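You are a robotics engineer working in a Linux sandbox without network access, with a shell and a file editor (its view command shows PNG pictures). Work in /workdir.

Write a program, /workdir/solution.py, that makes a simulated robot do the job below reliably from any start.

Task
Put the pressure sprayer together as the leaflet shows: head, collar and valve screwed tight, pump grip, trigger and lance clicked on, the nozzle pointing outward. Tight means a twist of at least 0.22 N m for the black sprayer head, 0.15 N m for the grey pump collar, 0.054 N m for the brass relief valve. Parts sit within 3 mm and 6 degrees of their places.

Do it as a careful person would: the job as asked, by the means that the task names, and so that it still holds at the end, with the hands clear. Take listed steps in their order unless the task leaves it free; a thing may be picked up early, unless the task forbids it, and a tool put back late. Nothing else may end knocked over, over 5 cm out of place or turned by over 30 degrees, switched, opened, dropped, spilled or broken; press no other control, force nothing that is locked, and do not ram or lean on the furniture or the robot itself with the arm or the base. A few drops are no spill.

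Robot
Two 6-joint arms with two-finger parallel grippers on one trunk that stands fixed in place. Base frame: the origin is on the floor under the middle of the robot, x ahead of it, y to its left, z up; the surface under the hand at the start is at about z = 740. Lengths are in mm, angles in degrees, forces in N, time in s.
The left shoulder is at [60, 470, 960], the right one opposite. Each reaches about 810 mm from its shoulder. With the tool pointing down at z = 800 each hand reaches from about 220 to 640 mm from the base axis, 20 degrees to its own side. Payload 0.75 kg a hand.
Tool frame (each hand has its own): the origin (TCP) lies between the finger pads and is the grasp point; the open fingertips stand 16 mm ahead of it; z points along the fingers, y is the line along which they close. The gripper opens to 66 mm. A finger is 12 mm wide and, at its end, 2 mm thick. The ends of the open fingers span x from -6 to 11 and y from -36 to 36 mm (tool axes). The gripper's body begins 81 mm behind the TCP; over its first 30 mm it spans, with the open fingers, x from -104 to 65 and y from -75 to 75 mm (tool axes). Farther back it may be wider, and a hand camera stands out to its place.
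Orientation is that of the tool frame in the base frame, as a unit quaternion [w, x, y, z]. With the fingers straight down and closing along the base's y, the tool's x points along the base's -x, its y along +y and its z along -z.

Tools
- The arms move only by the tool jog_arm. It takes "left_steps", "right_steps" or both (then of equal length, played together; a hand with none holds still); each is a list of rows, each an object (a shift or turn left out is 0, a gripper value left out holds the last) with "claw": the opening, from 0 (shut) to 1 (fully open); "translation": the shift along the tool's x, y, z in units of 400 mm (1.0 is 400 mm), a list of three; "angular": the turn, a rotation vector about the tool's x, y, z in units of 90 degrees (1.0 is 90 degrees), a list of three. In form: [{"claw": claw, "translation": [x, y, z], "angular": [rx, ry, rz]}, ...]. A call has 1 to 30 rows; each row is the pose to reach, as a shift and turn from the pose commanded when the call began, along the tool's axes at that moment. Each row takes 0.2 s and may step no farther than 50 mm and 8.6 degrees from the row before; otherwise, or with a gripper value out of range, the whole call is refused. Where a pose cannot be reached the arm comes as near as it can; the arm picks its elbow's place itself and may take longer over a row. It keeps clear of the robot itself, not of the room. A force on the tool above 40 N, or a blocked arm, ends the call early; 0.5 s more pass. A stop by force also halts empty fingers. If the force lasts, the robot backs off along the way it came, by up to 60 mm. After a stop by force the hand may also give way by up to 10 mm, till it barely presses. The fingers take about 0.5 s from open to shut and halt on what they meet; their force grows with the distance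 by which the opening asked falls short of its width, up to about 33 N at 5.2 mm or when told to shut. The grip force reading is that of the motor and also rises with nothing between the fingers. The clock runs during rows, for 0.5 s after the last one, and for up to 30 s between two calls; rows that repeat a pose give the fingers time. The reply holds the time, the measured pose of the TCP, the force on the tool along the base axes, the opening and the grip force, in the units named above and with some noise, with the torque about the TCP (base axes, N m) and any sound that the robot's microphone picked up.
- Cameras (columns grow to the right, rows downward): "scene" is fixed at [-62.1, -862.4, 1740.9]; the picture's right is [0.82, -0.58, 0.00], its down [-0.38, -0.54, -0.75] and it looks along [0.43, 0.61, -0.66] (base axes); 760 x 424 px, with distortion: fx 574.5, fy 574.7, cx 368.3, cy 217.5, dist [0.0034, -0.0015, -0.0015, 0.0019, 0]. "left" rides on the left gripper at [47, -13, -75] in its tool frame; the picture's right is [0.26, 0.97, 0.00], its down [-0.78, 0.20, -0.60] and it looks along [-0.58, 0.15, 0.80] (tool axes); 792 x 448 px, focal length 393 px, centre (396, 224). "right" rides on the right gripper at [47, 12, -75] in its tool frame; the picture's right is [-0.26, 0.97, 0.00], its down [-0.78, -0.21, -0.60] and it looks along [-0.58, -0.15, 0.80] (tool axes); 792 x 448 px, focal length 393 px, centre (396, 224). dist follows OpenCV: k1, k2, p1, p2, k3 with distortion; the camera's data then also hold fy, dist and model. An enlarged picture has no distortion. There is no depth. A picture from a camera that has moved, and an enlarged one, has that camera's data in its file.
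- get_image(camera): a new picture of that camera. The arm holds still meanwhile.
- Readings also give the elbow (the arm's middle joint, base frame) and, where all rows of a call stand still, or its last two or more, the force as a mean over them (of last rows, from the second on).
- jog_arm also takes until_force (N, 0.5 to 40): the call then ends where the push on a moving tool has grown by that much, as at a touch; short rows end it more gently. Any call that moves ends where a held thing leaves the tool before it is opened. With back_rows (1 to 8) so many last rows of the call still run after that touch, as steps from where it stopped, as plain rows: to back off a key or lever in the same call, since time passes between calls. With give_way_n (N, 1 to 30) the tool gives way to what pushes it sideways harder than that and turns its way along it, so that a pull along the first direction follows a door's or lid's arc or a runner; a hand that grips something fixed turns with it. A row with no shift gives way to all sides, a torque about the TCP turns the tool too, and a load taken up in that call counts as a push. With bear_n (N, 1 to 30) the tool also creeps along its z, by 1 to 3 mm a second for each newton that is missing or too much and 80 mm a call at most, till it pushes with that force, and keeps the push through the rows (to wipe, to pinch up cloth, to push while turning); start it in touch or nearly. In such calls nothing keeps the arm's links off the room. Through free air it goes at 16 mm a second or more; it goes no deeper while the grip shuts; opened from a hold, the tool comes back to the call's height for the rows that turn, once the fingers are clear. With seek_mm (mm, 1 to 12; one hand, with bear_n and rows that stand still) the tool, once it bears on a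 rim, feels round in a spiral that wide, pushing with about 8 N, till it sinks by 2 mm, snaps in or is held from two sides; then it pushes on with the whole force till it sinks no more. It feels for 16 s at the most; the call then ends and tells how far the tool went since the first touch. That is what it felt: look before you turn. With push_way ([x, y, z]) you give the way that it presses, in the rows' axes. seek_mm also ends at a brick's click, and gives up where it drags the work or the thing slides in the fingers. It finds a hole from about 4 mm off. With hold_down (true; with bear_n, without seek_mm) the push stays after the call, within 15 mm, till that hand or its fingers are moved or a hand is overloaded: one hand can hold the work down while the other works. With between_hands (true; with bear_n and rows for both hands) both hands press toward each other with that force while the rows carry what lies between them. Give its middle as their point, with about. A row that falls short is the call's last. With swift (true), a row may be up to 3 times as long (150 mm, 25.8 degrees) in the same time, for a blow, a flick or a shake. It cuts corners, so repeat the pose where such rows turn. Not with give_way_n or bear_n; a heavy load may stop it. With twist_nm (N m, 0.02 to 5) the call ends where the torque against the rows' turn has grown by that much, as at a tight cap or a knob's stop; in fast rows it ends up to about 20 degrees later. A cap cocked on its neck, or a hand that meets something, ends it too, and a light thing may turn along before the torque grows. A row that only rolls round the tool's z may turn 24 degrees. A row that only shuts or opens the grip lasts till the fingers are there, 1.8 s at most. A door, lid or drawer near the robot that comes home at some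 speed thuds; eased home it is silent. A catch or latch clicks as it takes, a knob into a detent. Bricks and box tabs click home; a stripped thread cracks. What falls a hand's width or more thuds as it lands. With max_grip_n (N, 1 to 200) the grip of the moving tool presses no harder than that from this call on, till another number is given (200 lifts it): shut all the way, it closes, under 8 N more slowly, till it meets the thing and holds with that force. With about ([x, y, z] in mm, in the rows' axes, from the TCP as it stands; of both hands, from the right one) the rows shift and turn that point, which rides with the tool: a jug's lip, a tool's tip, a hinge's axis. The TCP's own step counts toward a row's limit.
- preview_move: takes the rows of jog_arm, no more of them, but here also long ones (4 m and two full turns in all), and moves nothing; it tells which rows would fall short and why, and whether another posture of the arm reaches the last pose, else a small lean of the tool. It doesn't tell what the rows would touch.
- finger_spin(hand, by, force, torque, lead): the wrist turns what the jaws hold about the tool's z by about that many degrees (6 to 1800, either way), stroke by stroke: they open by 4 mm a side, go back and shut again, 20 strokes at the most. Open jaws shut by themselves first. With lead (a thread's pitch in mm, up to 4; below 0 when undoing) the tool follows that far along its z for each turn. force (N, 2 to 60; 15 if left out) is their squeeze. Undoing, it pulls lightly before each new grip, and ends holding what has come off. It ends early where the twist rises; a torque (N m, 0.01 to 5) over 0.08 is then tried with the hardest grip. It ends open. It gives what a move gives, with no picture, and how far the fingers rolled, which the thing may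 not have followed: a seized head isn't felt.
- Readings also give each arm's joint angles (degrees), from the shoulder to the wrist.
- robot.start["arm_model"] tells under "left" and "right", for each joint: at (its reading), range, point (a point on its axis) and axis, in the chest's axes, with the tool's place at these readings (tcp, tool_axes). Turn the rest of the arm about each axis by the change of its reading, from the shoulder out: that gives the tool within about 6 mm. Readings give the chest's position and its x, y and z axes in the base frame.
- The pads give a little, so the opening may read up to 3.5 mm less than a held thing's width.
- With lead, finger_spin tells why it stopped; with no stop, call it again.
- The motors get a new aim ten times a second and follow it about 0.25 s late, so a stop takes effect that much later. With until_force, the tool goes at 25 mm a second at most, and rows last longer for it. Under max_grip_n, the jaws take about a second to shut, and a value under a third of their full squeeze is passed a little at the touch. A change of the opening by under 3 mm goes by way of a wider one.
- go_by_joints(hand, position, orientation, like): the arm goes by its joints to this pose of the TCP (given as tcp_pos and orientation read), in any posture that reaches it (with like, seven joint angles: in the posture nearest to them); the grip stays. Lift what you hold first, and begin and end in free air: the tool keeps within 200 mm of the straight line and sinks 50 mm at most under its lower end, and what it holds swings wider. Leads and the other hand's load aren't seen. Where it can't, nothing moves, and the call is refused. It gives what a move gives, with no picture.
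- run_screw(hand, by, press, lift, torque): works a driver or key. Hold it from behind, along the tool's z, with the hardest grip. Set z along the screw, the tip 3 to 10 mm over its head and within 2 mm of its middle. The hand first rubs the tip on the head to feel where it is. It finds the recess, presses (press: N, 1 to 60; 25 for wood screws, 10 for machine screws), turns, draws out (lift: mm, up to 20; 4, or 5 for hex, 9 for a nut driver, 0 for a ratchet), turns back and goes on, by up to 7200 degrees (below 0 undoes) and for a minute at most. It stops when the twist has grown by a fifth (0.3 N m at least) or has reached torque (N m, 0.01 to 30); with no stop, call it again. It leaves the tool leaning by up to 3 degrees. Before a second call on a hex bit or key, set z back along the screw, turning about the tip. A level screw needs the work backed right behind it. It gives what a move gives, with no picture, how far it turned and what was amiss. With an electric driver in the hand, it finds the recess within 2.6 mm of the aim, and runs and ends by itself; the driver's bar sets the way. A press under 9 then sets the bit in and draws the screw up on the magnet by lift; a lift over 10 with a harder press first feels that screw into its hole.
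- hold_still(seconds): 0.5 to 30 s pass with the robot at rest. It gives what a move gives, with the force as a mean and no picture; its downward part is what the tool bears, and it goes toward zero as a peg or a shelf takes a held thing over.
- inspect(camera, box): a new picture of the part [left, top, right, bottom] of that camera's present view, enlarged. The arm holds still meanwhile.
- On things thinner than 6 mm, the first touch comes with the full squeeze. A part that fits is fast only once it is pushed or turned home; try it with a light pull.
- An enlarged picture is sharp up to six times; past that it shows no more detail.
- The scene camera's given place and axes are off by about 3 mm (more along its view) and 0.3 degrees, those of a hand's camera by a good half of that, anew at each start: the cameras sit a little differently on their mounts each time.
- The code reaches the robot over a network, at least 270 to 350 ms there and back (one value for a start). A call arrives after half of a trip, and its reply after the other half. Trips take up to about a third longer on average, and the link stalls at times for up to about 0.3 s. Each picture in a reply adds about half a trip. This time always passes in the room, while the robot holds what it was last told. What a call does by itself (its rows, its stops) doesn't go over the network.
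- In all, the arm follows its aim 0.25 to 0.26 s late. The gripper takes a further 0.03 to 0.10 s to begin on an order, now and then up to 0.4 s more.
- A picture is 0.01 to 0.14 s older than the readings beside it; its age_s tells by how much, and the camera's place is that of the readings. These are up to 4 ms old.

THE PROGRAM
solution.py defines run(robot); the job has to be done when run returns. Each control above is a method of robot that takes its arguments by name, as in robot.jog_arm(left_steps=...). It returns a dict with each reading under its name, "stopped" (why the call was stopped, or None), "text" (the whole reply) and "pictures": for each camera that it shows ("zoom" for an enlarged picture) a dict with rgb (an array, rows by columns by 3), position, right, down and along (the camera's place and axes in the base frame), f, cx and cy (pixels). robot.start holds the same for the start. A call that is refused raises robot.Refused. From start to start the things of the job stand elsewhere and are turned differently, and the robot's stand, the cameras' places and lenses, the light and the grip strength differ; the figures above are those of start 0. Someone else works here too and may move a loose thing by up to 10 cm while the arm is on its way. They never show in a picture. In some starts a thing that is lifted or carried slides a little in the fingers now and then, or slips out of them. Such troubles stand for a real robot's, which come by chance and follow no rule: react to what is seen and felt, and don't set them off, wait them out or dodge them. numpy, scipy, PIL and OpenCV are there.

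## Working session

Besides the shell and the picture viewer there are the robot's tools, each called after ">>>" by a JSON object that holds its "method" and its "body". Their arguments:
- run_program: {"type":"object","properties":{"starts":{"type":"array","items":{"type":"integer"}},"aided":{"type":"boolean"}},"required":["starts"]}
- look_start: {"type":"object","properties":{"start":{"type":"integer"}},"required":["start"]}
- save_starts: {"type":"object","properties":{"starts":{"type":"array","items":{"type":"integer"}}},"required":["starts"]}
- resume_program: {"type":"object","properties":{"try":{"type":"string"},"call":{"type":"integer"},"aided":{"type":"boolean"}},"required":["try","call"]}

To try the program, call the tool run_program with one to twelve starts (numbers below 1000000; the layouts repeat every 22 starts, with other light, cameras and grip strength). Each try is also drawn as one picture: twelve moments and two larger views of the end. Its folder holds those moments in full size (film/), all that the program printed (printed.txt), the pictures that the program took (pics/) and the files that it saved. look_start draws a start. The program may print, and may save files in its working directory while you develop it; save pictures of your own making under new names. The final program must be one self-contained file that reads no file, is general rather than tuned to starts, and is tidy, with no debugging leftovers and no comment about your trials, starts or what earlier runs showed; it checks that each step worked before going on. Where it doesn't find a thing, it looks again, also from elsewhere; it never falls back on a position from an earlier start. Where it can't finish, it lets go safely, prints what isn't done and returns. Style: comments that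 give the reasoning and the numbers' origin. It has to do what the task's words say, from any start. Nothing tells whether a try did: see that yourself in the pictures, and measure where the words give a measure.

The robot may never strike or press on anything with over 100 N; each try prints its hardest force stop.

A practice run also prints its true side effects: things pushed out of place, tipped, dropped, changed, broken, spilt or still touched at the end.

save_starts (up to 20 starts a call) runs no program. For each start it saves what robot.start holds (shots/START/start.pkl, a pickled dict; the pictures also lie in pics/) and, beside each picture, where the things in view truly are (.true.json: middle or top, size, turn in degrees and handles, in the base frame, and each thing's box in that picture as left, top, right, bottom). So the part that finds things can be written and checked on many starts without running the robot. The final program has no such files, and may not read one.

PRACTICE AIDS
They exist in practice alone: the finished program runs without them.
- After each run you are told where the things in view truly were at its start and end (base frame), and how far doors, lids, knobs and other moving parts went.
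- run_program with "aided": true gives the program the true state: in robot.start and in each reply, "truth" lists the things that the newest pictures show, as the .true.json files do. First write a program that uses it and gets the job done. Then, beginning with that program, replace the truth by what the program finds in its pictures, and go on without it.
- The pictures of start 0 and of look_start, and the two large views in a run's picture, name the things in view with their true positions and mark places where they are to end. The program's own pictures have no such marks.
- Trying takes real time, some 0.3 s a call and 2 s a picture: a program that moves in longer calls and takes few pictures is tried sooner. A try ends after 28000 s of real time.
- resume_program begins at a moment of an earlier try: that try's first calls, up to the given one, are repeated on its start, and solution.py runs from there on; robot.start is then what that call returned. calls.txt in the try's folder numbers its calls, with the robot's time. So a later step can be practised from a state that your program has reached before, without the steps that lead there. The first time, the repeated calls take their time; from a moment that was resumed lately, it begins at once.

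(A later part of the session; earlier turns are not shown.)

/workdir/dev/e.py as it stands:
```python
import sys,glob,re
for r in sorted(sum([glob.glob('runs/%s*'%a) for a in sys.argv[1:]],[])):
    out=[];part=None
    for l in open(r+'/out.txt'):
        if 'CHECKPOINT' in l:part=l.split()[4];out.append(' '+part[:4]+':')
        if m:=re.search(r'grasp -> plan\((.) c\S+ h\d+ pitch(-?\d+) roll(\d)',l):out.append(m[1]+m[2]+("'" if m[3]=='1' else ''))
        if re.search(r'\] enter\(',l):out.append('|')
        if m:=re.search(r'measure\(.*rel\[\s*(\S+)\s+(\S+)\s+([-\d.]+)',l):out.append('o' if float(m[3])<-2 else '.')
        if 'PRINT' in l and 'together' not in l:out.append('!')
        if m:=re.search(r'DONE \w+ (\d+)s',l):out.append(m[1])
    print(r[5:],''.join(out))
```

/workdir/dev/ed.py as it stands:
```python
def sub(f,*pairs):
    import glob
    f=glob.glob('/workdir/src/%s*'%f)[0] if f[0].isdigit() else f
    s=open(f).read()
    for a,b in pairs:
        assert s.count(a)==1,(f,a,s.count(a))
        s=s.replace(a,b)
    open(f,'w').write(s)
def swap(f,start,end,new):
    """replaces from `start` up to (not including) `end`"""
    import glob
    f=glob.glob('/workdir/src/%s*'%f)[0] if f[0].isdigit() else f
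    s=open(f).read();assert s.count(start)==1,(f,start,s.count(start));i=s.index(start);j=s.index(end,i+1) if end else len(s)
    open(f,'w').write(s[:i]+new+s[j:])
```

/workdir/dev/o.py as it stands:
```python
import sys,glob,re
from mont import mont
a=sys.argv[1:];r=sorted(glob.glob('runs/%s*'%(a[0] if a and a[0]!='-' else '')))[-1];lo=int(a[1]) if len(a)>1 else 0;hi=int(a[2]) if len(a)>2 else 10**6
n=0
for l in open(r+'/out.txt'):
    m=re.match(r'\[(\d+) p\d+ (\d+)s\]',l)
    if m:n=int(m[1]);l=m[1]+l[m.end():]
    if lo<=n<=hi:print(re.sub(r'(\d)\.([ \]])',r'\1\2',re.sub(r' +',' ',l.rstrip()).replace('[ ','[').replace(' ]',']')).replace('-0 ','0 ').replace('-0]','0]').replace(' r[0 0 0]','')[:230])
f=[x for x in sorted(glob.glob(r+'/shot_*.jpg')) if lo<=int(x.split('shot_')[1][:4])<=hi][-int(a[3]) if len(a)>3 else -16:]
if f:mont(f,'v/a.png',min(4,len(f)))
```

```bash
cd /workdir && ./py dev/e.py 038; cat dev/o.sh; cat dev/prod.py | head -150
```

```text
038_start66  flas:l60'69 stra:r35'|.o72 seal:l90......o86 head:l80|.o|.o230 barr:l50|.o55 rod:r60|.o64 coll:r50|.o|.o171 grip:r70|.o67 valv:r70|.o476 trig:r80|...o66 lanc:r70|.o168
038_start67  flas:l60'68 stra:l70'|.o59 seal:l90....78 head:l80|.o|......oo278 barr:l60'|..oo88 rod:r60|.o81 coll:l80|.o|...o270 grip:r70|.o69 valv:r70|.o342 trig:r50|.o59 lanc:r70|...o169
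038_start68  flas:r6069 stra:l70'|.o64 seal:l90....!...!!...!!....!!
038_start69  flas:r6072 stra:l60|.o68 seal:l90...69 head:l70|.o|.o232 barr:l60|.o60 rod:r60'!!!!!|...o207 coll:r80|.o|.........o281 grip:r80|.o90 valv:r60|.o!427 trig:r80|.o62 lanc:r70|.o65
038_start70  flas:l60'92 stra:l70'|.o50 seal:l90...69 head:l50|.....o|.o262 barr:l60|.o54 rod:r60|.o81 coll:r70|.o|.....o206 grip:r70|.o56 valv:!r20'!
038_start71  flas:r6071 stra:l70'|.o61 seal:l80...!l90!!176 head:l60|...........o|..oo!!!
038_start73  flas:l60'70 stra:l70'|.o52 seal:l90...!!170 head:l70|.o|.o233 barr:l60'|.o56 rod:r60|.o92 coll:l70|.o|.o192 grip:r45|.o69 valv:!r70!l70|.o622 trig:r70|.o109 lanc:r70|.o136
038_start76  flas:r60'72 stra:l70|.o66 seal:l90....!.....!r90!212 head:l80|...o|.o237 barr:l60|.o70 rod:r60|.o66 coll:r80|.o|....oo228 grip:r50|.o50 valv:r70|.o381 trig:l60|.o76 lanc:r70|.o83
038_start83  flas:l60'71 stra:l30'!|.o97 seal:l90...89 head:l70|.o|...o265 barr:l60'|.o72 rod:l60|.o57 coll:r50|.o|.o199 grip:r45|.o62 valv:r50|...o365 trig:r60|.o72 lanc:r60!!r20'!!!!!
038_start84  flas:l60'75 stra:l70'|oo80 seal:l90...56 head:l60|...o|.o210 barr:l40'|.o59 rod:r60|.o65 coll:r70|...o|.o206 grip:r50|.o84 valv:r70|.o447 trig:r80|.o59 lanc:!r70|.......o241
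038_start86  flas:r60'71 stra:l40'|.o72 seal:l90.......!r90.....218 head:l80|.......o|.o278 barr:l60|.o71 rod:r60|.o66 coll:r80|.o|.o175 grip:r80|.o54 valv:l70|.o402 trig:r50|.o78 lanc:r70|.o73
038_start87  flas:l60'77 stra:l70'|.o58 seal:l90...62 head:l35'|.o|...o291 barr:l60'|.o61 rod:r50|.o79 coll:r70|.o|...........o324 grip:r60|.o64 valv:l70|.o349 trig:!!!!!!!
#!/bin/bash
# o.sh run [from [to]] : out.txt between these calls + montage of the last 20 shots in that range
cd /workdir; ./py dev/o.py "$@"
# ---- hooks for the production job ----
import functools,traceback
RESUME=None;STOP_AFTER=None;SHOTS=True
def print(*a,**k): say('PRINT',*a)
def _name(x):
    if isinstance(x,Thing):return x.name
    if isinstance(x,Arm):return x.side[0].upper()
    if isinstance(x,(float,np.floating)):return '%.2f'%x
    if isinstance(x,(int,str,bool,np.integer,np.bool_)):return str(x)
    if isinstance(x,(list,tuple)) and x and isinstance(x[0],(Thing,Arm)):return '['+','.join(map(_name,x))+']'
    if isinstance(x,Plan):return 'plan(%s c%.1f h%.0f pitch%.0f roll%s yaw%.0f)'%(x.arm.side[0],x.cost,x.hold.height,np.degrees(np.arcsin(-x.grasp[2,2])),'0' if x.grasp[2,0]<=1e-6 else '180',x.yaw)
    return ''
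_depth=[0]
def trace(cls,name,after=None,quiet=False):
    f=cls.__dict__[name];static=isinstance(f,staticmethod);f=getattr(cls,name)
    @functools.wraps(f)
    def g(*a,**k):
        lab=name+'('+' '.join(x for x in [_name(x) for x in a]+['%s=%s'%(n,_name(v)) for n,v in k.items() if _name(v)] if x)+')'
        if not quiet:say('.'*_depth[0]+lab)
        _depth[0]+=1;t0=time.process_time()
        try:r=f(*a,**k)
        except Exception as e:
            _depth[0]-=1
            if not getattr(e,'_said',0):say('.'*_depth[0]+'!!',lab,type(e).__name__,e);e._said=1
            raise
        _depth[0]-=1;x=after(r,*a,**k) if after else '';dt=time.process_time()-t0
        if _name(r) or x or (quiet and dt>2):say('.'*_depth[0]+(lab if quiet else name),'->',_name(r),x or '','cpu%.0f'%dt if dt>2 else '')
        return r
    setattr(cls,name,staticmethod(g) if static else g)
def _tru(n):
    k={'flask':'flask','head':'head','collar':'collar','grip':'grip','rod':'rod','barrel':'barrel'}.get(n,n);t=truth(k)
    return '' if not t else 'true %s y%d t%d%s'%([round(v,1) for v in t['centre']],t['yaw'],t['tilt'],'' if t['n']>=_st['n']-2 else '(old)')
def _where(p): return 'None' if p.local is None else '%s t%.0f'%(p.centre.round(1),angle_between(p.pose[:3,2],UP))
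def _off(sp,p):
    o=sp.offset(p);return 'off%s tilt%.1f yaw%.0f'%(o[:3,3].round(1),angle_between(o[:3,2],UP),heading(o[:3,0]))
_fits=[]
_fit_init=Fit.__init__
def _fi(s,*a):_fit_init(s,*a);s.locals=[t.local for t in s.movers];_fits.append(s);del _fits[:-4]
Fit.__init__=_fi
def _showfit(F,label):
    keep=[t.local for t in F.movers]
    for t,l in zip(F.movers,F.locals):t.local=l
    if SHOTS:
        for v,o in zip(F.views,F.state[6*len(F.movers):].reshape(-1,3)):wshot(v,F.movers,F.things,label,shift(*o)@v.frame)
    for t,l in zip(F.movers,keep):t.local=l
    return ' '.join('%s q%.2f d%s r%s'%(t.name,F.quality[t],F.state[6*i+3:6*i+6].round(1),np.degrees(F.state[6*i:6*i+3]).round(1)) for i,t in enumerate(F.movers))+' '+''.join(v.camera[0] for v in F.views)
def wshot(view,things,occ,label,frame):
    import copy
    view=copy.copy(view);view.frame=frame;h,w=view.rgb.shape[:2];s=384/w
    im=cv2.resize(np.ascontiguousarray(view.rgb[:,:,::-1]),(384,217),interpolation=cv2.INTER_AREA);im=(255*(im/255)**.75).astype(np.uint8)
    for t in things:
        S=Sighting(view,t,occ,1.2)
        for p,m in zip(view.project(S.points)[0],S.matches()):
            q=np.clip((p+.5)*s-.5,-999,9999);cv2.circle(im,(int(q[0]*16),int(q[1]*16)),10,(0,255,0) if m>.3 else (255,0,255),-1,cv2.LINE_AA,4)
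    if view.frame[2,1]>0:im=np.ascontiguousarray(im[::-1,::-1])
    l='%d %s %s'%(_st['n'],view.camera[0],label);cv2.putText(im,l,(2,12),0,.42,(0,0,0),3);cv2.putText(im,l,(2,12),0,.42,(0,255,255),1)
    _shots.append(1);cv2.imwrite('shot_%04d_%03d.jpg'%(_st['n'],len(_shots)),im)
trace(Eyes,'fit',lambda r,s,v,d:_showfit(_fits[-1],'+'.join(t.name for t in d)),True)
trace(Eyes,'search',lambda r,s,v,t,*a:_showfit(max([f for f in _fits if t in f.quality],key=lambda f:f.quality[t]),'search '+t.name),True)
trace(Eyes,'survey',lambda r,s:'\n'+'\n'.join('   %s %s %s'%(p.name,_where(p),_tru(p.name)) for p in s.world.parts.values()))
trace(Eyes,'seek',lambda r,s,p,*a:_where(p)+' '+_tru(p.name));trace(Eyes,'confirm');trace(World,'find',None,True)
trace(Hands,'grasp',lambda r,s,p,*a:r and 'w%.1f q%s'%(r.arm.width,np.degrees(r.arm.joints).round()));trace(Hands,'release');trace(Hands,'put');trace(Hands,'put_aside');trace(Hands,'turn_over')
trace(Pilot,'travel',None,True);trace(Pilot,'watch',lambda r,s,arm,P,*a,**k:'az%.0f el%.0f d%.0f'%(lambda w:(heading(w),np.degrees(np.arcsin(-unit(w)[2])),norm(w)))(P.mean(0)-arm.camera_at(arm.joints)[:3,3]),True);trace(Pilot,'park',None,True)
def _settled(r,s,target,tol,point=PADS,tries=8):
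    m=s.miss(target,point,s.joints);return 'miss%s %.1fdeg'%(m[3:].round(1),np.degrees(norm(m[:3]))) if norm(m/tol)>1 or tol[3]<1.05 else ''
trace(Arm,'settle',_settled,True)
trace(Sprayer,'locate',lambda r,s,a:'%s y%.0f %s %s'%(s.frame()[:3,3].round(1),heading(s.frame()[:3,0]),_tru('flask'),_tru('head') if s.head in s.fitted else ''),True);trace(Sprayer,'look_at',lambda r,s,p,a:_off(s,p)+' '+_tru(p.name),True)
trace(Screwer,'strokes',lambda r,s,*a:'M%.2f'%s.arm.reading('moment')[2],True);trace(Screwer,'tighten',None,True);trace(Screwer,'look',lambda r,s:_tru(s.part.name),True);trace(Screwer,'turn_sprayer');trace(Job,'face',lambda r,s,p:'y%.0f'%s.sprayer.heading,True);trace(Sprayer,'seek')
trace(Job,'hold_over');trace(Job,'enter');trace(Job,'hook');trace(Job,'recover');trace(Job,'finish');trace(Job,'is_on_sprayer')
trace(Job,'measure',lambda r,s,arm,h,b:'rel%s tilt%.1f'%((arm.load.pose-s.sprayer.place(arm.load,h,b))[:3,3].round(1),angle_between(arm.load.pose[:3,2],UP)),True)
trace(Job,'lower',lambda r,s,arm,*a:_off(s.sprayer,arm.load),True);trace(Job,'click',lambda r,s,arm,*a:_off(s.sprayer,arm.load),True)
_pg=plan_grasps
def plan_grasps(*a,**k):
    t0=time.process_time();r=_pg(*a,**k)
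    if len(a)<5 and sys._getframe(1).f_code.co_name=='take':say('.'*_depth[0]+'plans',*map(_name,r[:2]),'cpu%.0f'%(time.process_time()-t0))
    return r
def job_state(job): return dict(yaw=job.yaw,clicked=[p.name for p in job.clicked],fitted=[p.name for p in job.sprayer.fitted],boards=job.eyes.boards,snaps=job.rig.link.snaps,rng=job.pilot.random,pic=_st['pic'],readings={k:v for k,v in job.rig.link.readings.items() if k not in('pictures','left','right','scene','zoom')})
def job_restore(job,S):
    restore(job.rig,job.world,S);X=S['extra'];P=job.world.parts
    job.yaw=X['yaw'];job.clicked={P[n] for n in X['clicked']};job.sprayer.fitted=[P[n] for n in X['fitted']];job.eyes.boards=X['boards'];job.rig.link.snaps=X['snaps'];job.pilot.random=X['rng'];job.rig.link.readings=X['readings']
_do=Job.do
class Enough(Exception):pass
def _do2(s,part):
    checkpoint(part.name,s.rig,s.world,job_state(s));t0,n0,c0=_st['t'],_st['n'],time.process_time();_do(s,part)
    say('DONE',part.name,'%.0fs %d calls cpu%.0f'%(_st['t']-t0,_st['n']-n0,time.process_time()-c0))
    if part.name==STOP_AFTER:raise Enough()
Job.do=_do2
_run=run
def run(robot):
    spy=Spy(robot)
    if RESUME:
        S=pickle.load(open(glob.glob('/workdir/runs/%s*/cp_%s.pkl'%RESUME)[0],'rb'));spy.start=pickle.load(open(S['start'],'rb'));_st.update(n=S['n'],start=S['start'])
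        def go(job):
            job_restore(job,S)
            if 'left_tcp_pos' in robot.start:job.rig.link.readings=robot.start
            P=list(job.world.parts.values())
            for p in P[P.index(job.world.parts[RESUME[1]]):]:job.do(p)
        Job.run=go
    else:
        _st['start']='/workdir/cache/'+_key(robot.start)+'_start.pkl';pickle.dump(dict(robot.start),open(_st['start'],'wb'))
    try:_run(spy)
    except Enough:pass
    except Exception:say('CRASH',traceback.format_exc())
    say('END cpu %.0f'%time.process_time())
```

```bash
cd /workdir && dev/o.sh 038_start68 120 176 8 | cut -c1-220 | tail -90
```

```text
125 grasp -> plan(l c2.2 h2 pitch90 roll0 yaw30) w3.6 q[-36 50 68 3 64 59]
126 hold_over(L)
127 .fit() -> [seal] seal q0.85 d[3.1 -0.9 2.4] r[0.1 1 0] l
129 .watch(R 220 20 [seal]) -> az68 el21 d311
131 ..fit() -> [flask] flask q0.56 d[0.1 0.3 -0.5] rl
131 .locate([R,L]) -> [292 88.1 739.5] y0 true [289.0, 90.0, 815.0] y29 t0
133 .fit() -> [seal] seal q0.83 d[0.2 0.5 1.4] r[1.2 -1 0] lr
133 hook(L 161 strainer)
137 ..fit() -> [seal,strainer] seal q0.85 d[0 0 0.1] r[-0.1 -0.1 0] strainer q0.52 d[0.5 -0.2 0.1] lr
137 .measure(L 161 strainer) -> rel[-2.7 -0.9 6.2] tilt12.2
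141 ..fit() -> [seal,strainer] seal q0.86 d[0.1 0 0.1] strainer q0.59 d[0.6 -0.6 0] lr
141 .measure(L 161 strainer) -> rel[-2.6 -0.7 1.3] tilt12.1
154 .settle(L tries=12) -> miss[-0.4 1.3 -2.3] 1.1deg
156 ..fit() -> [seal,strainer] seal q0.86 d[0 -0.1 -0.2] r[0 0.1 0] strainer q0.61 d[2.3 -0.3 0.1] lr
156 .measure(L 161 strainer) -> rel[-2.1 -1.2 1] tilt12.6
168 .settle(L tries=12) -> miss[0.1 0.8 -2.1] 1.4deg
170 ..fit() -> [seal,strainer] seal q0.86 d[0 0 0] r[0 0.2 0] strainer q0.59 d[1.9 0.2 0.3] lr
170 .measure(L 161 strainer) -> rel[-2.1 -1.2 0.9] tilt12.4
173 < jog_arm stopped in row 3 (left hand): the force on the tool passed its limit at 41 N (the readings are from after the stop); the commanded pose is now the measured one stopped in row 3 (left hand): the force on the
173 .!! settle(L tries=12) Trouble the left arm was stopped in row 3 (left hand): the force on the tool passed its limit at 41 N (the readings are from after the stop); the commanded pose is now the measured one
173 PRINT seal: the left arm was stopped in row 3 (left hand): the force on the tool passed its limit at 41 N (the readings are from after the stop); the commanded pose is now the measured one
173 recover(seal regrasp=False)
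```

View /workdir/v/a.png

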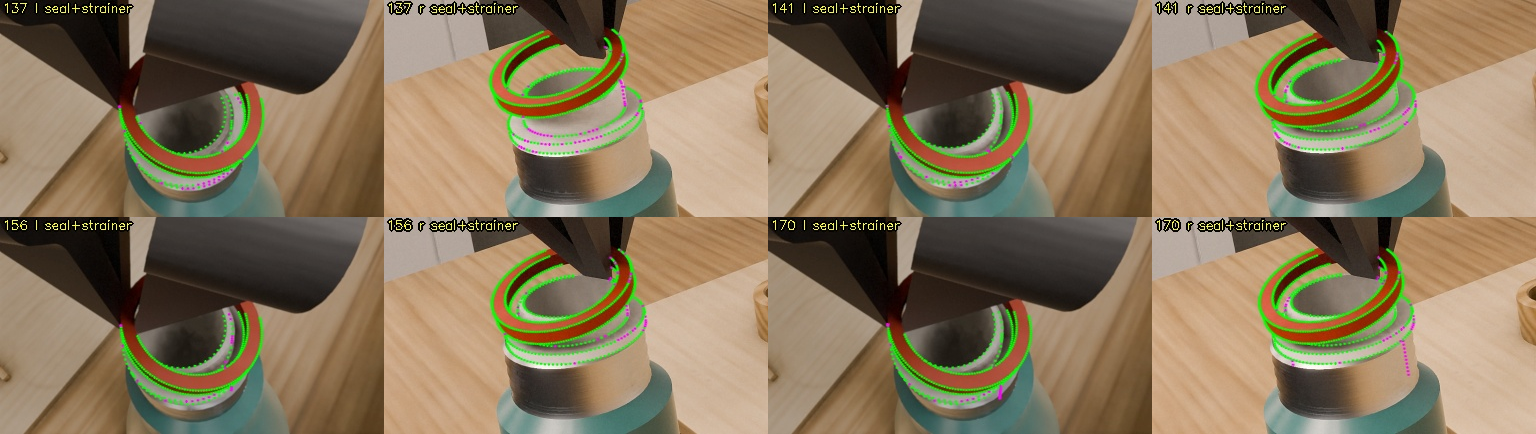

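```bash
cd /workdir && for s in 66 67 69 70 71 73 76 83 84 86 87; do echo == $s; awk '/hook\(/{f=1} /DONE seal/{f=0} f' runs/038_start$s/out.txt | grep -E "measure|look_at|PRINT|settle|hook|grasp ->" | cut -c1-150 | head -30; done
```

```text
== 66
[145 p549 270s] hook(L 161 strainer)
[149 p559 275s] .measure(L 161 strainer) ->  rel[-3.3  1.7  5. ] tilt12.2 
[154 p571 280s] .measure(L 161 strainer) ->  rel[-1.3  1.8 -1.8] tilt12.0 
[160 p583 286s] .measure(L 161 strainer) ->  rel[-3.4 -1.4  0.5] tilt11.5 
[163 p590 289s] .measure(L 161 strainer) ->  rel[-2.5 -0.3  1. ] tilt11.7 
[168 p607 296s] .settle(L tries=12) ->  miss[-0.2  0.2  0.3] 0.1deg 
[170 p612 296s] .measure(L 161 strainer) ->  rel[ 0.9  1.4 -1.9] tilt11.0 
[172 p618 300s] .settle(L tries=12) ->  miss[-0.5 -0.   0.4] 1.4deg 
[174 p624 300s] .measure(L 161 strainer) ->  rel[-0.9 -1.2 -0.4] tilt10.8 
[177 p633 305s] .settle(L tries=12) ->  miss[-0.  -0.4  0.1] 1.5deg 
[179 p638 305s] .measure(L 161 strainer) ->  rel[ 1.1  1.6 -2.3] tilt11.0 
[184 p652 311s] look_at(seal [R,L]) -> True off[ 1.1 -0.2  0.3] tilt0.2 yaw15 true [309.0, 31.0, 895.0] y-72 t0 
== 67
[137 p517 254s] hook(L 161 strainer)
[141 p526 259s] .measure(L 161 strainer) ->  rel[-0.7 -0.5  6.3] tilt11.8 
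[145 p537 263s] .measure(L 161 strainer) ->  rel[-2.2 -2.2 -1.2] tilt11.8 
[154 p562 276s] .settle(L tries=12) ->  miss[ 0.5 -0.2 -0.2] 0.8deg 
[156 p567 276s] .measure(L 161 strainer) ->  rel[-1.5 -0.4 -0.4] tilt10.9 
[161 p581 284s] .settle(L tries=12) ->  miss[-0.2 -0.3  0. ] 0.8deg 
[163 p587 284s] .measure(L 161 strainer) ->  rel[ 0.1  0.6 -1.7] tilt11.4 
[168 p601 290s] look_at(seal [R,L]) -> True off[ 0.  -0.5  0.4] tilt0.1 yaw-120 true [291.0, 31.0, 895.0] y147 t0 
== 69
[145 p551 279s] hook(L 161 strainer)
[150 p565 286s] .measure(L 161 strainer) ->  rel[-4.1 -1.5  8.3] tilt11.7 
[154 p574 290s] .measure(L 161 strainer) ->  rel[-1.6 -0.5 -1.1] tilt12.3 
[156 p581 295s] .settle(L tries=12) ->  miss[-0.2  0.   0.3] 0.3deg 
[158 p585 295s] .measure(L 161 strainer) ->  rel[ 0.  -0.1 -1.2] tilt11.9 
[163 p601 301s] look_at(seal [R,L]) -> True off[0.5 0.8 0.3] tilt0.2 yaw30 true [290.0, -20.0, 895.0] y-55 t0 
== 70
[151 p551 274s] hook(L 161 strainer)
[155 p561 279s] .measure(L 161 strainer) ->  rel[-3.1  0.5  6.7] tilt12.2 
[159 p570 282s] .measure(L 161 strainer) ->  rel[-2.   0.7 -1.1] tilt11.9 
[164 p584 290s] .settle(L tries=12) ->  miss[-0.2  0.2  0.6] 0.2deg 
[166 p588 290s] .measure(L 161 strainer) ->  rel[ 0.2  0.4 -1. ] tilt11.9 
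[171 p599 295s] look_at(seal [R,L]) -> True off[0.8 0.2 0. ] tilt0.5 yaw-15 true [306.0, -29.0, 895.0] y-105 t0 
== 71
[133 p514 255s] hook(L 161 strainer)
[136 p521 259s] .measure(L 161 strainer) ->  rel[1.1 2.9 9.2] tilt12.5 
[140 p530 263s] .measure(L 161 strainer) ->  rel[-0.1  2.7 -0.9] tilt11.9 
[144 p542 270s] .settle(L tries=12) ->  miss[-0.4  0.4 -0.4] 0.3deg 
[146 p547 270s] .measure(L 161 strainer) ->  rel[ 0.6  0.7 -0.2] tilt11.7 
[151 p558 276s] look_at(seal [R,L]) -> True off[-0.2 -0.3  4.1] tilt10.9 yaw44 true [340.0, 71.0, 899.0] y-51 t11 
[151 p558 276s] PRINT seal: the seal is not home
[164 p581 291s] ..look_at(seal [L,R]) -> True off[-0.2 -0.2  4.2] tilt11.1 yaw44 true [340.0, 71.0, 899.0] y-51 t11 
[175 p641 326s] grasp -> plan(l c1.9 h2 pitch90 roll0 yaw90) w5.8 q[-50.  28.  78. -10.  68.  68.] 
[178 p660 331s]   < jog_arm stopped in row 9 (left hand): the held thing left the tool; the commanded pose is now the measured one stopped in row 9 (l
[178 p660 331s] .!! travel(L) Trouble the left arm was stopped in row 9 (left hand): the held thing left the tool; the commanded pose is now the measu
[178 p660 331s] PRINT seal: the left arm was stopped in row 9 (left hand): the held thing left the tool; the commanded pose is now the measured one
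[192 p696 350s] ..look_at(seal [L,R]) -> True off[-1.4  2.6 -2.1] tilt2.4 yaw75 true [336.0, 69.0, 900.0] y-11 t17 
[200 p736 374s] PRINT seal: the fingers shut to 8 mm on the seal, not to 4
[214 p775 393s] ..look_at(seal [L,R]) -> True off[ 0.1 -0.9  0.2] tilt0.1 yaw75 true [340.0, 69.0, 895.0] y-17 t0 
== 73
[138 p487 258s] hook(L 161 strainer)
[142 p495 263s] .measure(L 161 strainer) ->  rel[-3.5  1.8  5.8] tilt11.9 
[148 p508 270s] .measure(L 161 strainer) ->  rel[-2.2 -0.2 -1.4] tilt10.9 
[161 p541 288s] .settle(L tries=12) ->  miss[-0.1  0.6 -1.2] 0.5deg 
[163 p545 288s] .measure(L 161 strainer) ->  rel[-0.6 -0.1 -0.2] tilt12.8 
[168 p558 295s] look_at(seal [R,L]) -> False off[-0.6  0.2  4.9] tilt13.4 yaw15 true [281.0, -13.0, 900.0] y-79 t14 
[168 p558 295s] PRINT seal: the seal is not seen in its place
[181 p585 312s] ..look_at(seal [L,R]) -> False off[-0.7  0.1  4.7] tilt13.4 yaw15 true [281.0, -13.0, 900.0] y-79 t14 
[200 p653 358s] PRINT seal: the fingers shut to 7 mm on the seal, not to 4
[214 p696 378s] ..look_at(seal [L,R]) -> True off[-0.7 -0.1  0. ] tilt0.3 yaw15 true [283.0, -15.0, 895.0] y-69 t0 
== 76
[139 p487 262s] hook(L 161 strainer)
[142 p496 266s] .measure(L 161 strainer) ->  rel[-2.2  2.6  7.8] tilt11.9 
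[155 p538 283s] .settle(L tries=12) ->  miss[-0.8  0.3 -1.8] 0.9deg 
[157 p544 283s] .measure(L 161 strainer) ->  rel[-1.4  1.3  1.5] tilt11.8 
[169 p593 300s] .settle(L tries=12) ->  miss[-0.8  0.5 -2. ] 0.9deg 
[171 p602 300s] .measure(L 161 strainer) ->  rel[-1.6  1.3  1.6] tilt11.4 
[184 p653 318s] .settle(L tries=12) ->  miss[ 0.4  1.2 -2.4] 0.7deg 
[186 p661 318s] .measure(L 161 strainer) ->  rel[-1.7  0.9  1.4] tilt11.9 
[189 p675 323s]   < jog_arm stopped in row 2 (left hand): the force on the tool passed its limit at 40 N (the readings are from after the stop); the c
[189 p675 323s] .!! settle(L tries=12) Trouble the left arm was stopped in row 2 (left hand): the force on the tool passed its limit at 40 N (the read
[189 p675 323s] PRINT seal: the left arm was stopped in row 2 (left hand): the force on the tool passed its limit at 40 N (the readings are from after
[206 p719 338s] hook(L 161 strainer)
[210 p729 344s] .measure(L 161 strainer) ->  rel[-4.2  1.7  6.8] tilt11.7 
[214 p741 348s] .measure(L 161 strainer) ->  rel[-4.   2.1 -1.4] tilt10.5 
[218 p753 352s] .measure(L 161 strainer) ->  rel[-4.1  2.  -1.3] tilt9.8 
[222 p763 356s] .measure(L 161 strainer) ->  rel[-4.3  2.2 -1.5] tilt10.3 
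[227 p776 364s] .settle(L tries=12) ->  miss[ 0.3 -0.5 -0.5] 0.6deg 
[229 p780 364s] .measure(L 161 strainer) ->  rel[-0.4  0.5 -0.9] tilt13.1 
[234 p793 369s] look_at(seal [R,L]) -> False off[ 0.1 -0.7  5.9] tilt12.4 yaw165 true [309.0, -32.0, 900.0] y72 t13 
[234 p793 369s] PRINT seal: the seal is not seen in its place
[247 p814 386s] ..look_at(seal [L,R]) -> False off[ 0.1 -0.5  4.5] tilt12.5 yaw165 true [309.0, -32.0, 900.0] y72 t13 
[261 p855 418s] grasp -> plan(r c1.8 h2 pitch90 roll0 yaw-210) w3.1 q[ 63.  34.  68.  -9.  77. -41.] 
[262 p857 420s]   < jog_arm stopped in row 4 (right hand): the held thing left the tool; the commanded pose is now the measured one stopped in row 4 (
[262 p857 420s] PRINT seal: the right arm was stopped in row 4 (right hand): the held thing left the tool; the commanded pose is now the measured one
[276 p877 436s] ..look_at(seal [L,R]) -> True off[-0.9 -0.4 -0. ] tilt0.4 yaw165 true [309.0, -31.0, 895.0] y74 t0 
== 83
[165 p613 312s] hook(L 161 strainer)
[170 p628 318s] .measure(L 161 strainer) ->  rel[-3.  -1.5  6.7] tilt11.5 
[174 p639 322s] .measure(L 161 strainer) ->  rel[-0.  -2.5 -0.6] tilt12.1 
[184 p670 336s] .settle(L tries=12) ->  miss[0.4 0.2 0. ] 0.7deg 
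[186 p675 336s] .measure(L 161 strainer) ->  rel[-0.7 -0.5 -1. ] tilt11.6 
[191 p687 342s] look_at(seal [R,L]) -> True off[ 0.7 -0.5  0.4] tilt0.6 yaw91 true [293.0, 127.0, 895.0] y-5 t0 
== 84
[149 p534 279s] hook(L 161 strainer)
[153 p544 284s] .measure(L 161 strainer) ->  rel[-2.5 -0.9  7.5] tilt11.7 
[157 p552 288s] .measure(L 161 strainer) ->  rel[-2.6 -0.5 -0.1] tilt11.9 
[158 p556 291s] .settle(L tries=12) ->  miss[-0.4 -0.1  0.1] 0.2deg 
[160 p560 291s] .measure(L 161 strainer) ->  rel[ 0.3  0.4 -0.9] tilt12.0 
[165 p577 297s] look_at(seal [R,L]) -> True off[0.5 0.8 0.4] tilt0.1 yaw16 true [292.0, 48.0, 895.0] y-75 t0 
== 86
[141 p531 271s] hook(L 161 strainer)
[146 p545 278s] .measure(L 161 strainer) ->  rel[-3.4  0.7  4.9] tilt12.1 
[151 p557 283s] .measure(L 161 strainer) ->  rel[-1.9  1.7 -1.6] tilt12.0 
[159 p577 293s] .measure(L 161 strainer) ->  rel[-1.6  1.4 -0.9] tilt10.8 
[163 p587 297s] .measure(L 161 strainer) ->  rel[-0.9  1.3 -1.5] tilt10.6 
[168 p605 305s] .settle(L tries=12) ->  miss[ 0.2 -0.5 -0.1] 0.2deg 
[170 p609 305s] .measure(L 161 strainer) ->  rel[-0.1  2.  -1.6] tilt11.6 
[177 p628 316s] .settle(L tries=12) ->  miss[-0.4  0.3  0.4] 0.2deg 
[179 p632 316s] .measure(L 161 strainer) ->  rel[ 0.2 -1.5 -0.6] tilt11.8 
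[185 p651 325s] .settle(L tries=12) ->  miss[0.1 0.3 0.7] 0.5deg 
[187 p656 325s] .measure(L 161 strainer) ->  rel[-1.3  2.  -2. ] tilt11.3 
[192 p672 331s] look_at(seal [R,L]) -> False off[-3.2 -1.7  5.8] tilt17.4 yaw15 true [298.0, -32.0, 901.0] y-77 t18 
[192 p672 331s] PRINT seal: the seal is not seen in its place
[205 p707 350s] ..look_at(seal [L,R]) -> False off[-3.1 -1.5  5.5] tilt17.5 yaw15 true [298.0, -32.0, 901.0] y-77 t18 
[222 p774 386s] grasp -> plan(r c1.5 h2 pitch90 roll0 yaw-90) w4.1 q[ 64.  24.  86. -10.  55. -54.] 
[231 p824 406s] hook(R 161 strainer)
[234 p833 410s] .measure(R 161 strainer) ->  rel[-1.9  2.2  8.8] tilt12.1 
[239 p848 416s] .measure(R 161 strainer) ->  rel[-1.4  3.3 -1.3] tilt12.1 
[248 p878 429s] .settle(R tries=12) ->  miss[-0.6  0.2 -0.3] 0.6deg 
[250 p882 429s] .measure(R 161 strainer) ->  rel[ 0.1  1.3 -0.5] tilt11.7 
[257 p903 439s] .settle(R tries=12) ->  miss[ 0.4  0.  -0.9] 0.4deg 
[259 p907 439s] .measure(R 161 strainer) ->  rel[-0.   1.3 -1.1] tilt12.1 
[261 p913 443s] .settle(R tries=12) ->  miss[-0.  -0.4  0.4] 0.5deg 
[263 p917 443s] .measure(R 161 strainer) ->  rel[-0.1  0.9 -1.6] tilt12.4 
[268 p927 449s] look_at(seal [L,R]) -> True off[0.6 0.2 0.2] tilt0.2 yaw-91 true [303.0, -30.0, 895.0] y177 t0 
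== 87
[147 p506 261s] hook(L 161 strainer)
[150 p513 265s] .measure(L 161 strainer) ->  rel[2.7 2.9 7.3] tilt12.5 
[156 p526 271s] .measure(L 161 strainer) ->  rel[2.1 2.4 0.4] tilt11.0 
[159 p537 277s] .settle(L tries=12) ->  miss[ 0.   0.6 -0.5] 0.2deg 
[161 p540 277s] .measure(L 161 strainer) ->  rel[ 0.3 -0.5 -0.7] tilt12.3 
[166 p551 282s] look_at(seal [R,L]) -> True off[-0.4 -0.6  0.4] tilt0.4 yaw30 true [342.0, 53.0, 895.0] y-61 t0 
```

```bash
cd /workdir && for s in 66 67 68 69 70 71 73 76 83 84 86 87; do echo == $s; awk '/DONE strainer/{f=1} /hook\(/{if(f)exit} f' runs/038_start$s/out.txt | grep -E "seal q|settle|grasp ->" | sed -E 's/^\[([0-9]+) [^]]*\]/\1/; s/\.*fit\(\) -> \[seal\] seal//' | cut -c1-110 | tr '\n' ';' | tr -s ' '; echo; done; sed -n 1,60p dev/replay.py | cut -c1-200
```

```text
== 66
123 q0.86 d[-0.4 -0.5 -0.1] r[-0. -0. -0.] l ;125 q0.87 d[-0.1 -0.2 0. ] r[ 0. 0.1 -0. ] l ;134 .settle(L) -> miss[-0.5 0.9 -1. ] 0.2deg ;136 grasp -> plan(l c2.2 h2 pitch90 roll0 yaw15) w3.5 q[-30. 42. 82. -0. 56. 71.] ;138 q0.89 d[ 1.6 -1.8 -0.4] r[-0.4 0.9 0. ] l ;145 q0.89 d[0.3 0.2 1.1] r[ 0.3 -0.9 -0. ] lr ;
== 67
120 q0.86 d[0.1 0.4 0.3] r[ 0.1 -0.1 -0. ] l ;123 q0.87 d[ 0. 0.3 -0.1] r[-0.1 -0. 0. ] l ;127 grasp -> plan(l c2.3 h2 pitch90 roll0 yaw-120) w3.6 q[ -29. 34. 99. 6. 46. -105.] ;129 q0.88 d[-0.5 0.1 1.1] r[ 0.5 -1.5 0. ] l ;137 q0.86 d[-0.1 -0.1 0.5] r[-0.6 0.7 -0. ] lr ;
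== 68
117 q0.84 d[ 0.3 -0.1 -0.2] r[ 0. 0. -0.] l ;119 q0.84 d[-0.2 0.1 -0. ] r[-0.1 0.1 -0. ] l ;125 grasp -> plan(l c2.2 h2 pitch90 roll0 yaw30) w3.6 q[-36. 50. 68. 3. 64. 59.] ;127 q0.85 d[ 3.1 -0.9 2.4] r[ 0.1 1. -0. ] l ;133 q0.83 d[0.2 0.5 1.4] r[ 1.2 -1. 0. ] lr ;
== 69
123 q0.87 d[-0.1 -0.3 -0.1] r[ 0.1 0.1 -0. ] l ;125 q0.86 d[0.1 0.2 0.1] r[-0.1 0. -0. ] l ;134 .settle(L) -> miss[-0.1 1.7 -1.3] 0.7deg ;136 grasp -> plan(l c2.3 h2 pitch90 roll0 yaw30) w3.9 q[-37. 50. 67. 4. 65. 59.] ;138 q0.89 d[ 1.3 -1.7 1.1] r[-0.6 1.3 0. ] l ;145 q0.85 d[ 0.2 -0.1 0.8] r[ 0.9 -1.1 -0. ] lr ;
== 70
129 q0.86 d[-0.6 0.3 0.4] r[ 0. 0.1 -0. ] l ;131 q0.86 d[0.3 0.3 0.3] r[-0.1 0. -0. ] l ;140 .settle(L) -> miss[-0.5 0.9 -1.3] 0.0deg ;142 grasp -> plan(l c2.5 h2 pitch90 roll0 yaw-15) w3.5 q[-26. 40. 86. 2. 54. 78.] ;144 q0.89 d[ 2.2 -2. -0.3] r[-0.5 0.4 -0. ] l ;151 q0.79 d[0.1 0.1 0.3] r[ 0.4 -0.5 0. ] lr ;
== 71
117 q0.88 d[-0.3 -0.1 -0.1] r[ 0.1 -0.1 -0. ] l ;120 q0.87 d[ 0.1 -0.1 -0. ] r[-0.1 0.1 0. ] l ;124 grasp -> plan(l c3.9 h2 pitch80 roll0 yaw45) w4.0 q[-29. 43. 81. -5. 49. 18.] ;126 q0.82 d[ 1.8 -2.4 0.5] r[ 0.3 0. -0. ] l ;133 q0.84 d[ 0. -0. -0.5] r[-1.6 -1.9 -0. ] lr ;
== 73
115 q0.87 d[ 0.6 0.3 -0.1] r[-0. 0.2 -0. ] l ;118 q0.87 d[0. 0. 0.] r[-0. 0. -0.] l ;127 .settle(L) -> miss[-1.3 1.1 -1.7] 0.5deg ;129 grasp -> plan(l c2.4 h2 pitch90 roll0 yaw15) w3.6 q[-29. 38. 90. 2. 52. 76.] ;131 q0.88 d[ 3.4 -1.7 0.2] r[-0.1 1.2 0. ] l ;138 q0.86 d[0.3 0.2 1.1] r[ 0.5 -1.1 0. ] lr ;
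== 76
124 q0.87 d[ 0.1 -0.5 0. ] r[ 0.1 -0.2 -0. ] l ;126 q0.85 d[0.1 0.2 0. ] r[-0. -0.1 -0. ] l ;130 grasp -> plan(l c2.6 h2 pitch90 roll0 yaw-195) w3.7 q[ -27. 34. 100. 0. 45. -106.] ;132 q0.84 d[-0.8 -2.3 0.9] r[ 0.5 -1.8 0. ] l ;139 q0.86 d[-0.2 -0.2 0.7] r[-0.8 1. -0. ] lr ;
== 83
142 q0.85 d[0.6 0.7 0.7] r[-0.3 0.6 -0. ] l ;145 q0.86 d[ 0. -0. 0.2] r[-0. 0.2 -0. ] l ;154 .settle(L) -> miss[-1. 1.5 -1.8] 0.3deg ;156 grasp -> plan(l c2.8 h2 pitch90 roll0 yaw90) w3.2 q[-20. 44. 79. 2. 56. 86.] ;158 q0.87 d[ 4.3 -2.2 -0.3] r[-0.2 1.6 0. ] l ;165 q0.86 d[0.1 0.1 0.5] r[ 0.6 -1.7 0. ] lr ;
== 84
128 q0.84 d[-0.5 0.3 0.7] r[0.1 0.6 0. ] l ;130 q0.85 d[-0.2 0.2 0.1] r[-0. -0. -0.] l ;139 .settle(L) -> miss[ 0.4 1.2 -0.7] 0.6deg ;141 grasp -> plan(l c2.5 h2 pitch90 roll0 yaw15) w3.4 q[-32. 45. 76. -2. 59. 75.] ;143 q0.87 d[ 2.3 -2.2 -0.4] r[-1.7 1.1 0. ] l ;149 q0.87 d[0.2 0.1 0.8] r[ 1.1 -1.5 -0. ] lr ;
== 86
127 q0.88 d[ 0.1 -0.5 0.2] r[-0. 0. -0.] l ;129 q0.87 d[-0.2 0.1 -0. ] r[ 0.1 0. -0. ] l ;132 grasp -> plan(l c2.3 h2 pitch90 roll0 yaw15) w3.4 q[-29. 41. 84. -0. 55. 72.] ;134 q0.90 d[ 0.8 -1.2 1.3] r[-0.8 1.1 0. ] l ;141 q0.82 d[0.1 0.1 0.5] r[ 0.5 -0.9 -0. ] lr ;
== 87
126 q0.86 d[-0.4 -0.3 0.3] r[ 0.1 -0.5 -0. ] l ;128 q0.86 d[-0. 0.1 0.1] r[ 0. 0.1 -0. ] l ;137 .settle(L) -> miss[-0.7 1.2 -1.7] 0.5deg ;139 grasp -> plan(l c2.3 h2 pitch90 roll0 yaw30) w3.9 q[-25. 42. 82. -1. 58. 55.] ;141 q0.85 d[ 0.9 -1. 0.6] r[ 0. -1.2 -0. ] l ;147 q0.80 d[-0.3 0.1 0.9] r[-0.2 1. 0. ] lr ;
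import pickle,cv2,numpy as np,glob,sys
from core import *
from mont import mont,plot
np.set_printoptions(suppress=True,precision=2,linewidth=190)
def load(run):
    L=[];f=open(run+'/log.pkl','rb')
    while True:
        try:L.append(pickle.load(f))
        except Exception:return L
def withpics(run,r):
    r=dict(r);r['pictures']={c:dict(p,rgb=cv2.imread(picfile(run,p['file']))[:,:,::-1]) for c,p in r['pictures'].items()};return r
class Fake:
    def __init__(s,start):s.start=start
def views_of(run,L,rig,lo=1,hi=9999):
    V={}
    for n,k,r in L[1:]:
        if 'left_tcp_pos' in r:rig.link.readings=r
        for c,p in r['pictures'].items():
            i=int(p['file'].split('_')[0])
            if lo<=i<=hi:V[i]=View(rig,k['camera'],withpics(run,r)['pictures'][c])
    return V
def open_run(run):
    L=load(run);rig=Rig(Fake(withpics(run,L[0][2])))
    try:
        e=pickle.load(open(run+'/cal.pkl','rb'))
        for c in e:rig.errors_of(c)[:]=e[c]
    except FileNotFoundError:pass
    return L,rig

_files={}
def picfile(run,f):
    i=int(f.split('_')[0]) if isinstance(f,str) else f
    if i==0:return run+'/pics/'+f
    if run not in _files:_files[run]=sorted(glob.glob(run+'/pics/*.png'),key=lambda x:int(x.split('/')[-1].split('_')[0]));_files[run]=_files[run][len(pickle.load(open(run+'/log.pkl','rb'))[2]['pictur
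    return _files[run][i-1]
def rectify(v,O,ex,ey,xr,yr,s,step=5,gamma=1):
    xs=np.arange(xr[0],xr[1],1/s);ys=np.arange(yr[1],yr[0],-1/s)
    P=np.asarray(O)+xs[None,:,None]*ex+ys[:,None,None]*ey;u=v.project(P)[0].astype(np.float32)
    im=cv2.remap(v.rgb[:,:,::-1],u[...,0],u[...,1],cv2.INTER_CUBIC);im=(255*(im/255)**gamma).astype(np.uint8);g=im.copy()
    for x in np.arange(np.ceil(xr[0]/step)*step,xr[1],step):cv2.line(g,(int(round((x-xr[0])*s)),0),(int(round((x-xr[0])*s)),9999),(255,0,0) if x%(2*step)==0 else (255,255,0))
    for y in np.arange(np.ceil(yr[0]/step)*step,yr[1],step):cv2.line(g,(0,int(round((yr[1]-y)*s))),(9999,int(round((yr[1]-y)*s))),(255,0,0) if y%(2*step)==0 else (255,255,0))
    im=cv2.addWeighted(im,.72,g,.28,0)
    for x in np.arange(np.ceil(xr[0]/step/2)*step*2,xr[1],step*2):cv2.putText(im,'%d'%x,(int((x-xr[0])*s)-6,10),0,.35,(255,0,0))
    for y in np.arange(np.ceil(yr[0]/step/2)*step*2,yr[1],step*2):cv2.putText(im,'%d'%y,(0,int((yr[1]-y)*s)+4),0,.35,(255,0,0))
    return im
def hcat(ims):
    h=max(i.shape[0] for i in ims);return np.hstack([np.pad(i,((0,h-i.shape[0]),(0,2),(0,0))) for i in ims])
def vcat(ims):
    w=max(i.shape[1] for i in ims);return np.vstack([np.pad(i,((0,2),(0,w-i.shape[1]),(0,0))) for i in ims])
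def draw(view,things,occ=None,size=400,focus=None,margin=1.15,gamma=.8,flip=True,shiftcam=None,rad=None):
    """crop round the focus with model edges as dots"""
    occ=occ if occ is not None else things;focus=things[0] if focus is None else focus
    c=carry(focus.pose_in(view),focus.middle) if hasattr(focus,'middle') else np.asarray(focus,float);u,d=view.project(c);r=(rad or focus.radius*margin)*view.focal/d;s=size/2/r
    sg=-1 if flip and view.frame[2,1]>0 else 1
    M=np.array([[sg*s,0,size/2-sg*s*u[0]],[0,sg*s,size/2-sg*s*u[1]]]);src=view.rgb[:,:,::-1]
    if s<.7:src=cv2.GaussianBlur(src,(0,0),.4/s)
    im=cv2.warpAffine(np.ascontiguousarray(src),M,(size,size),flags=cv2.INTER_CUBIC);im=(255*(im/255)**gamma).astype(np.uint8)
    for t in things:
        S=Sighting(view,t,occ,1.2)
        for p,m,o in zip(view.project(S.points)[0],S.matches(),S.outline):
```

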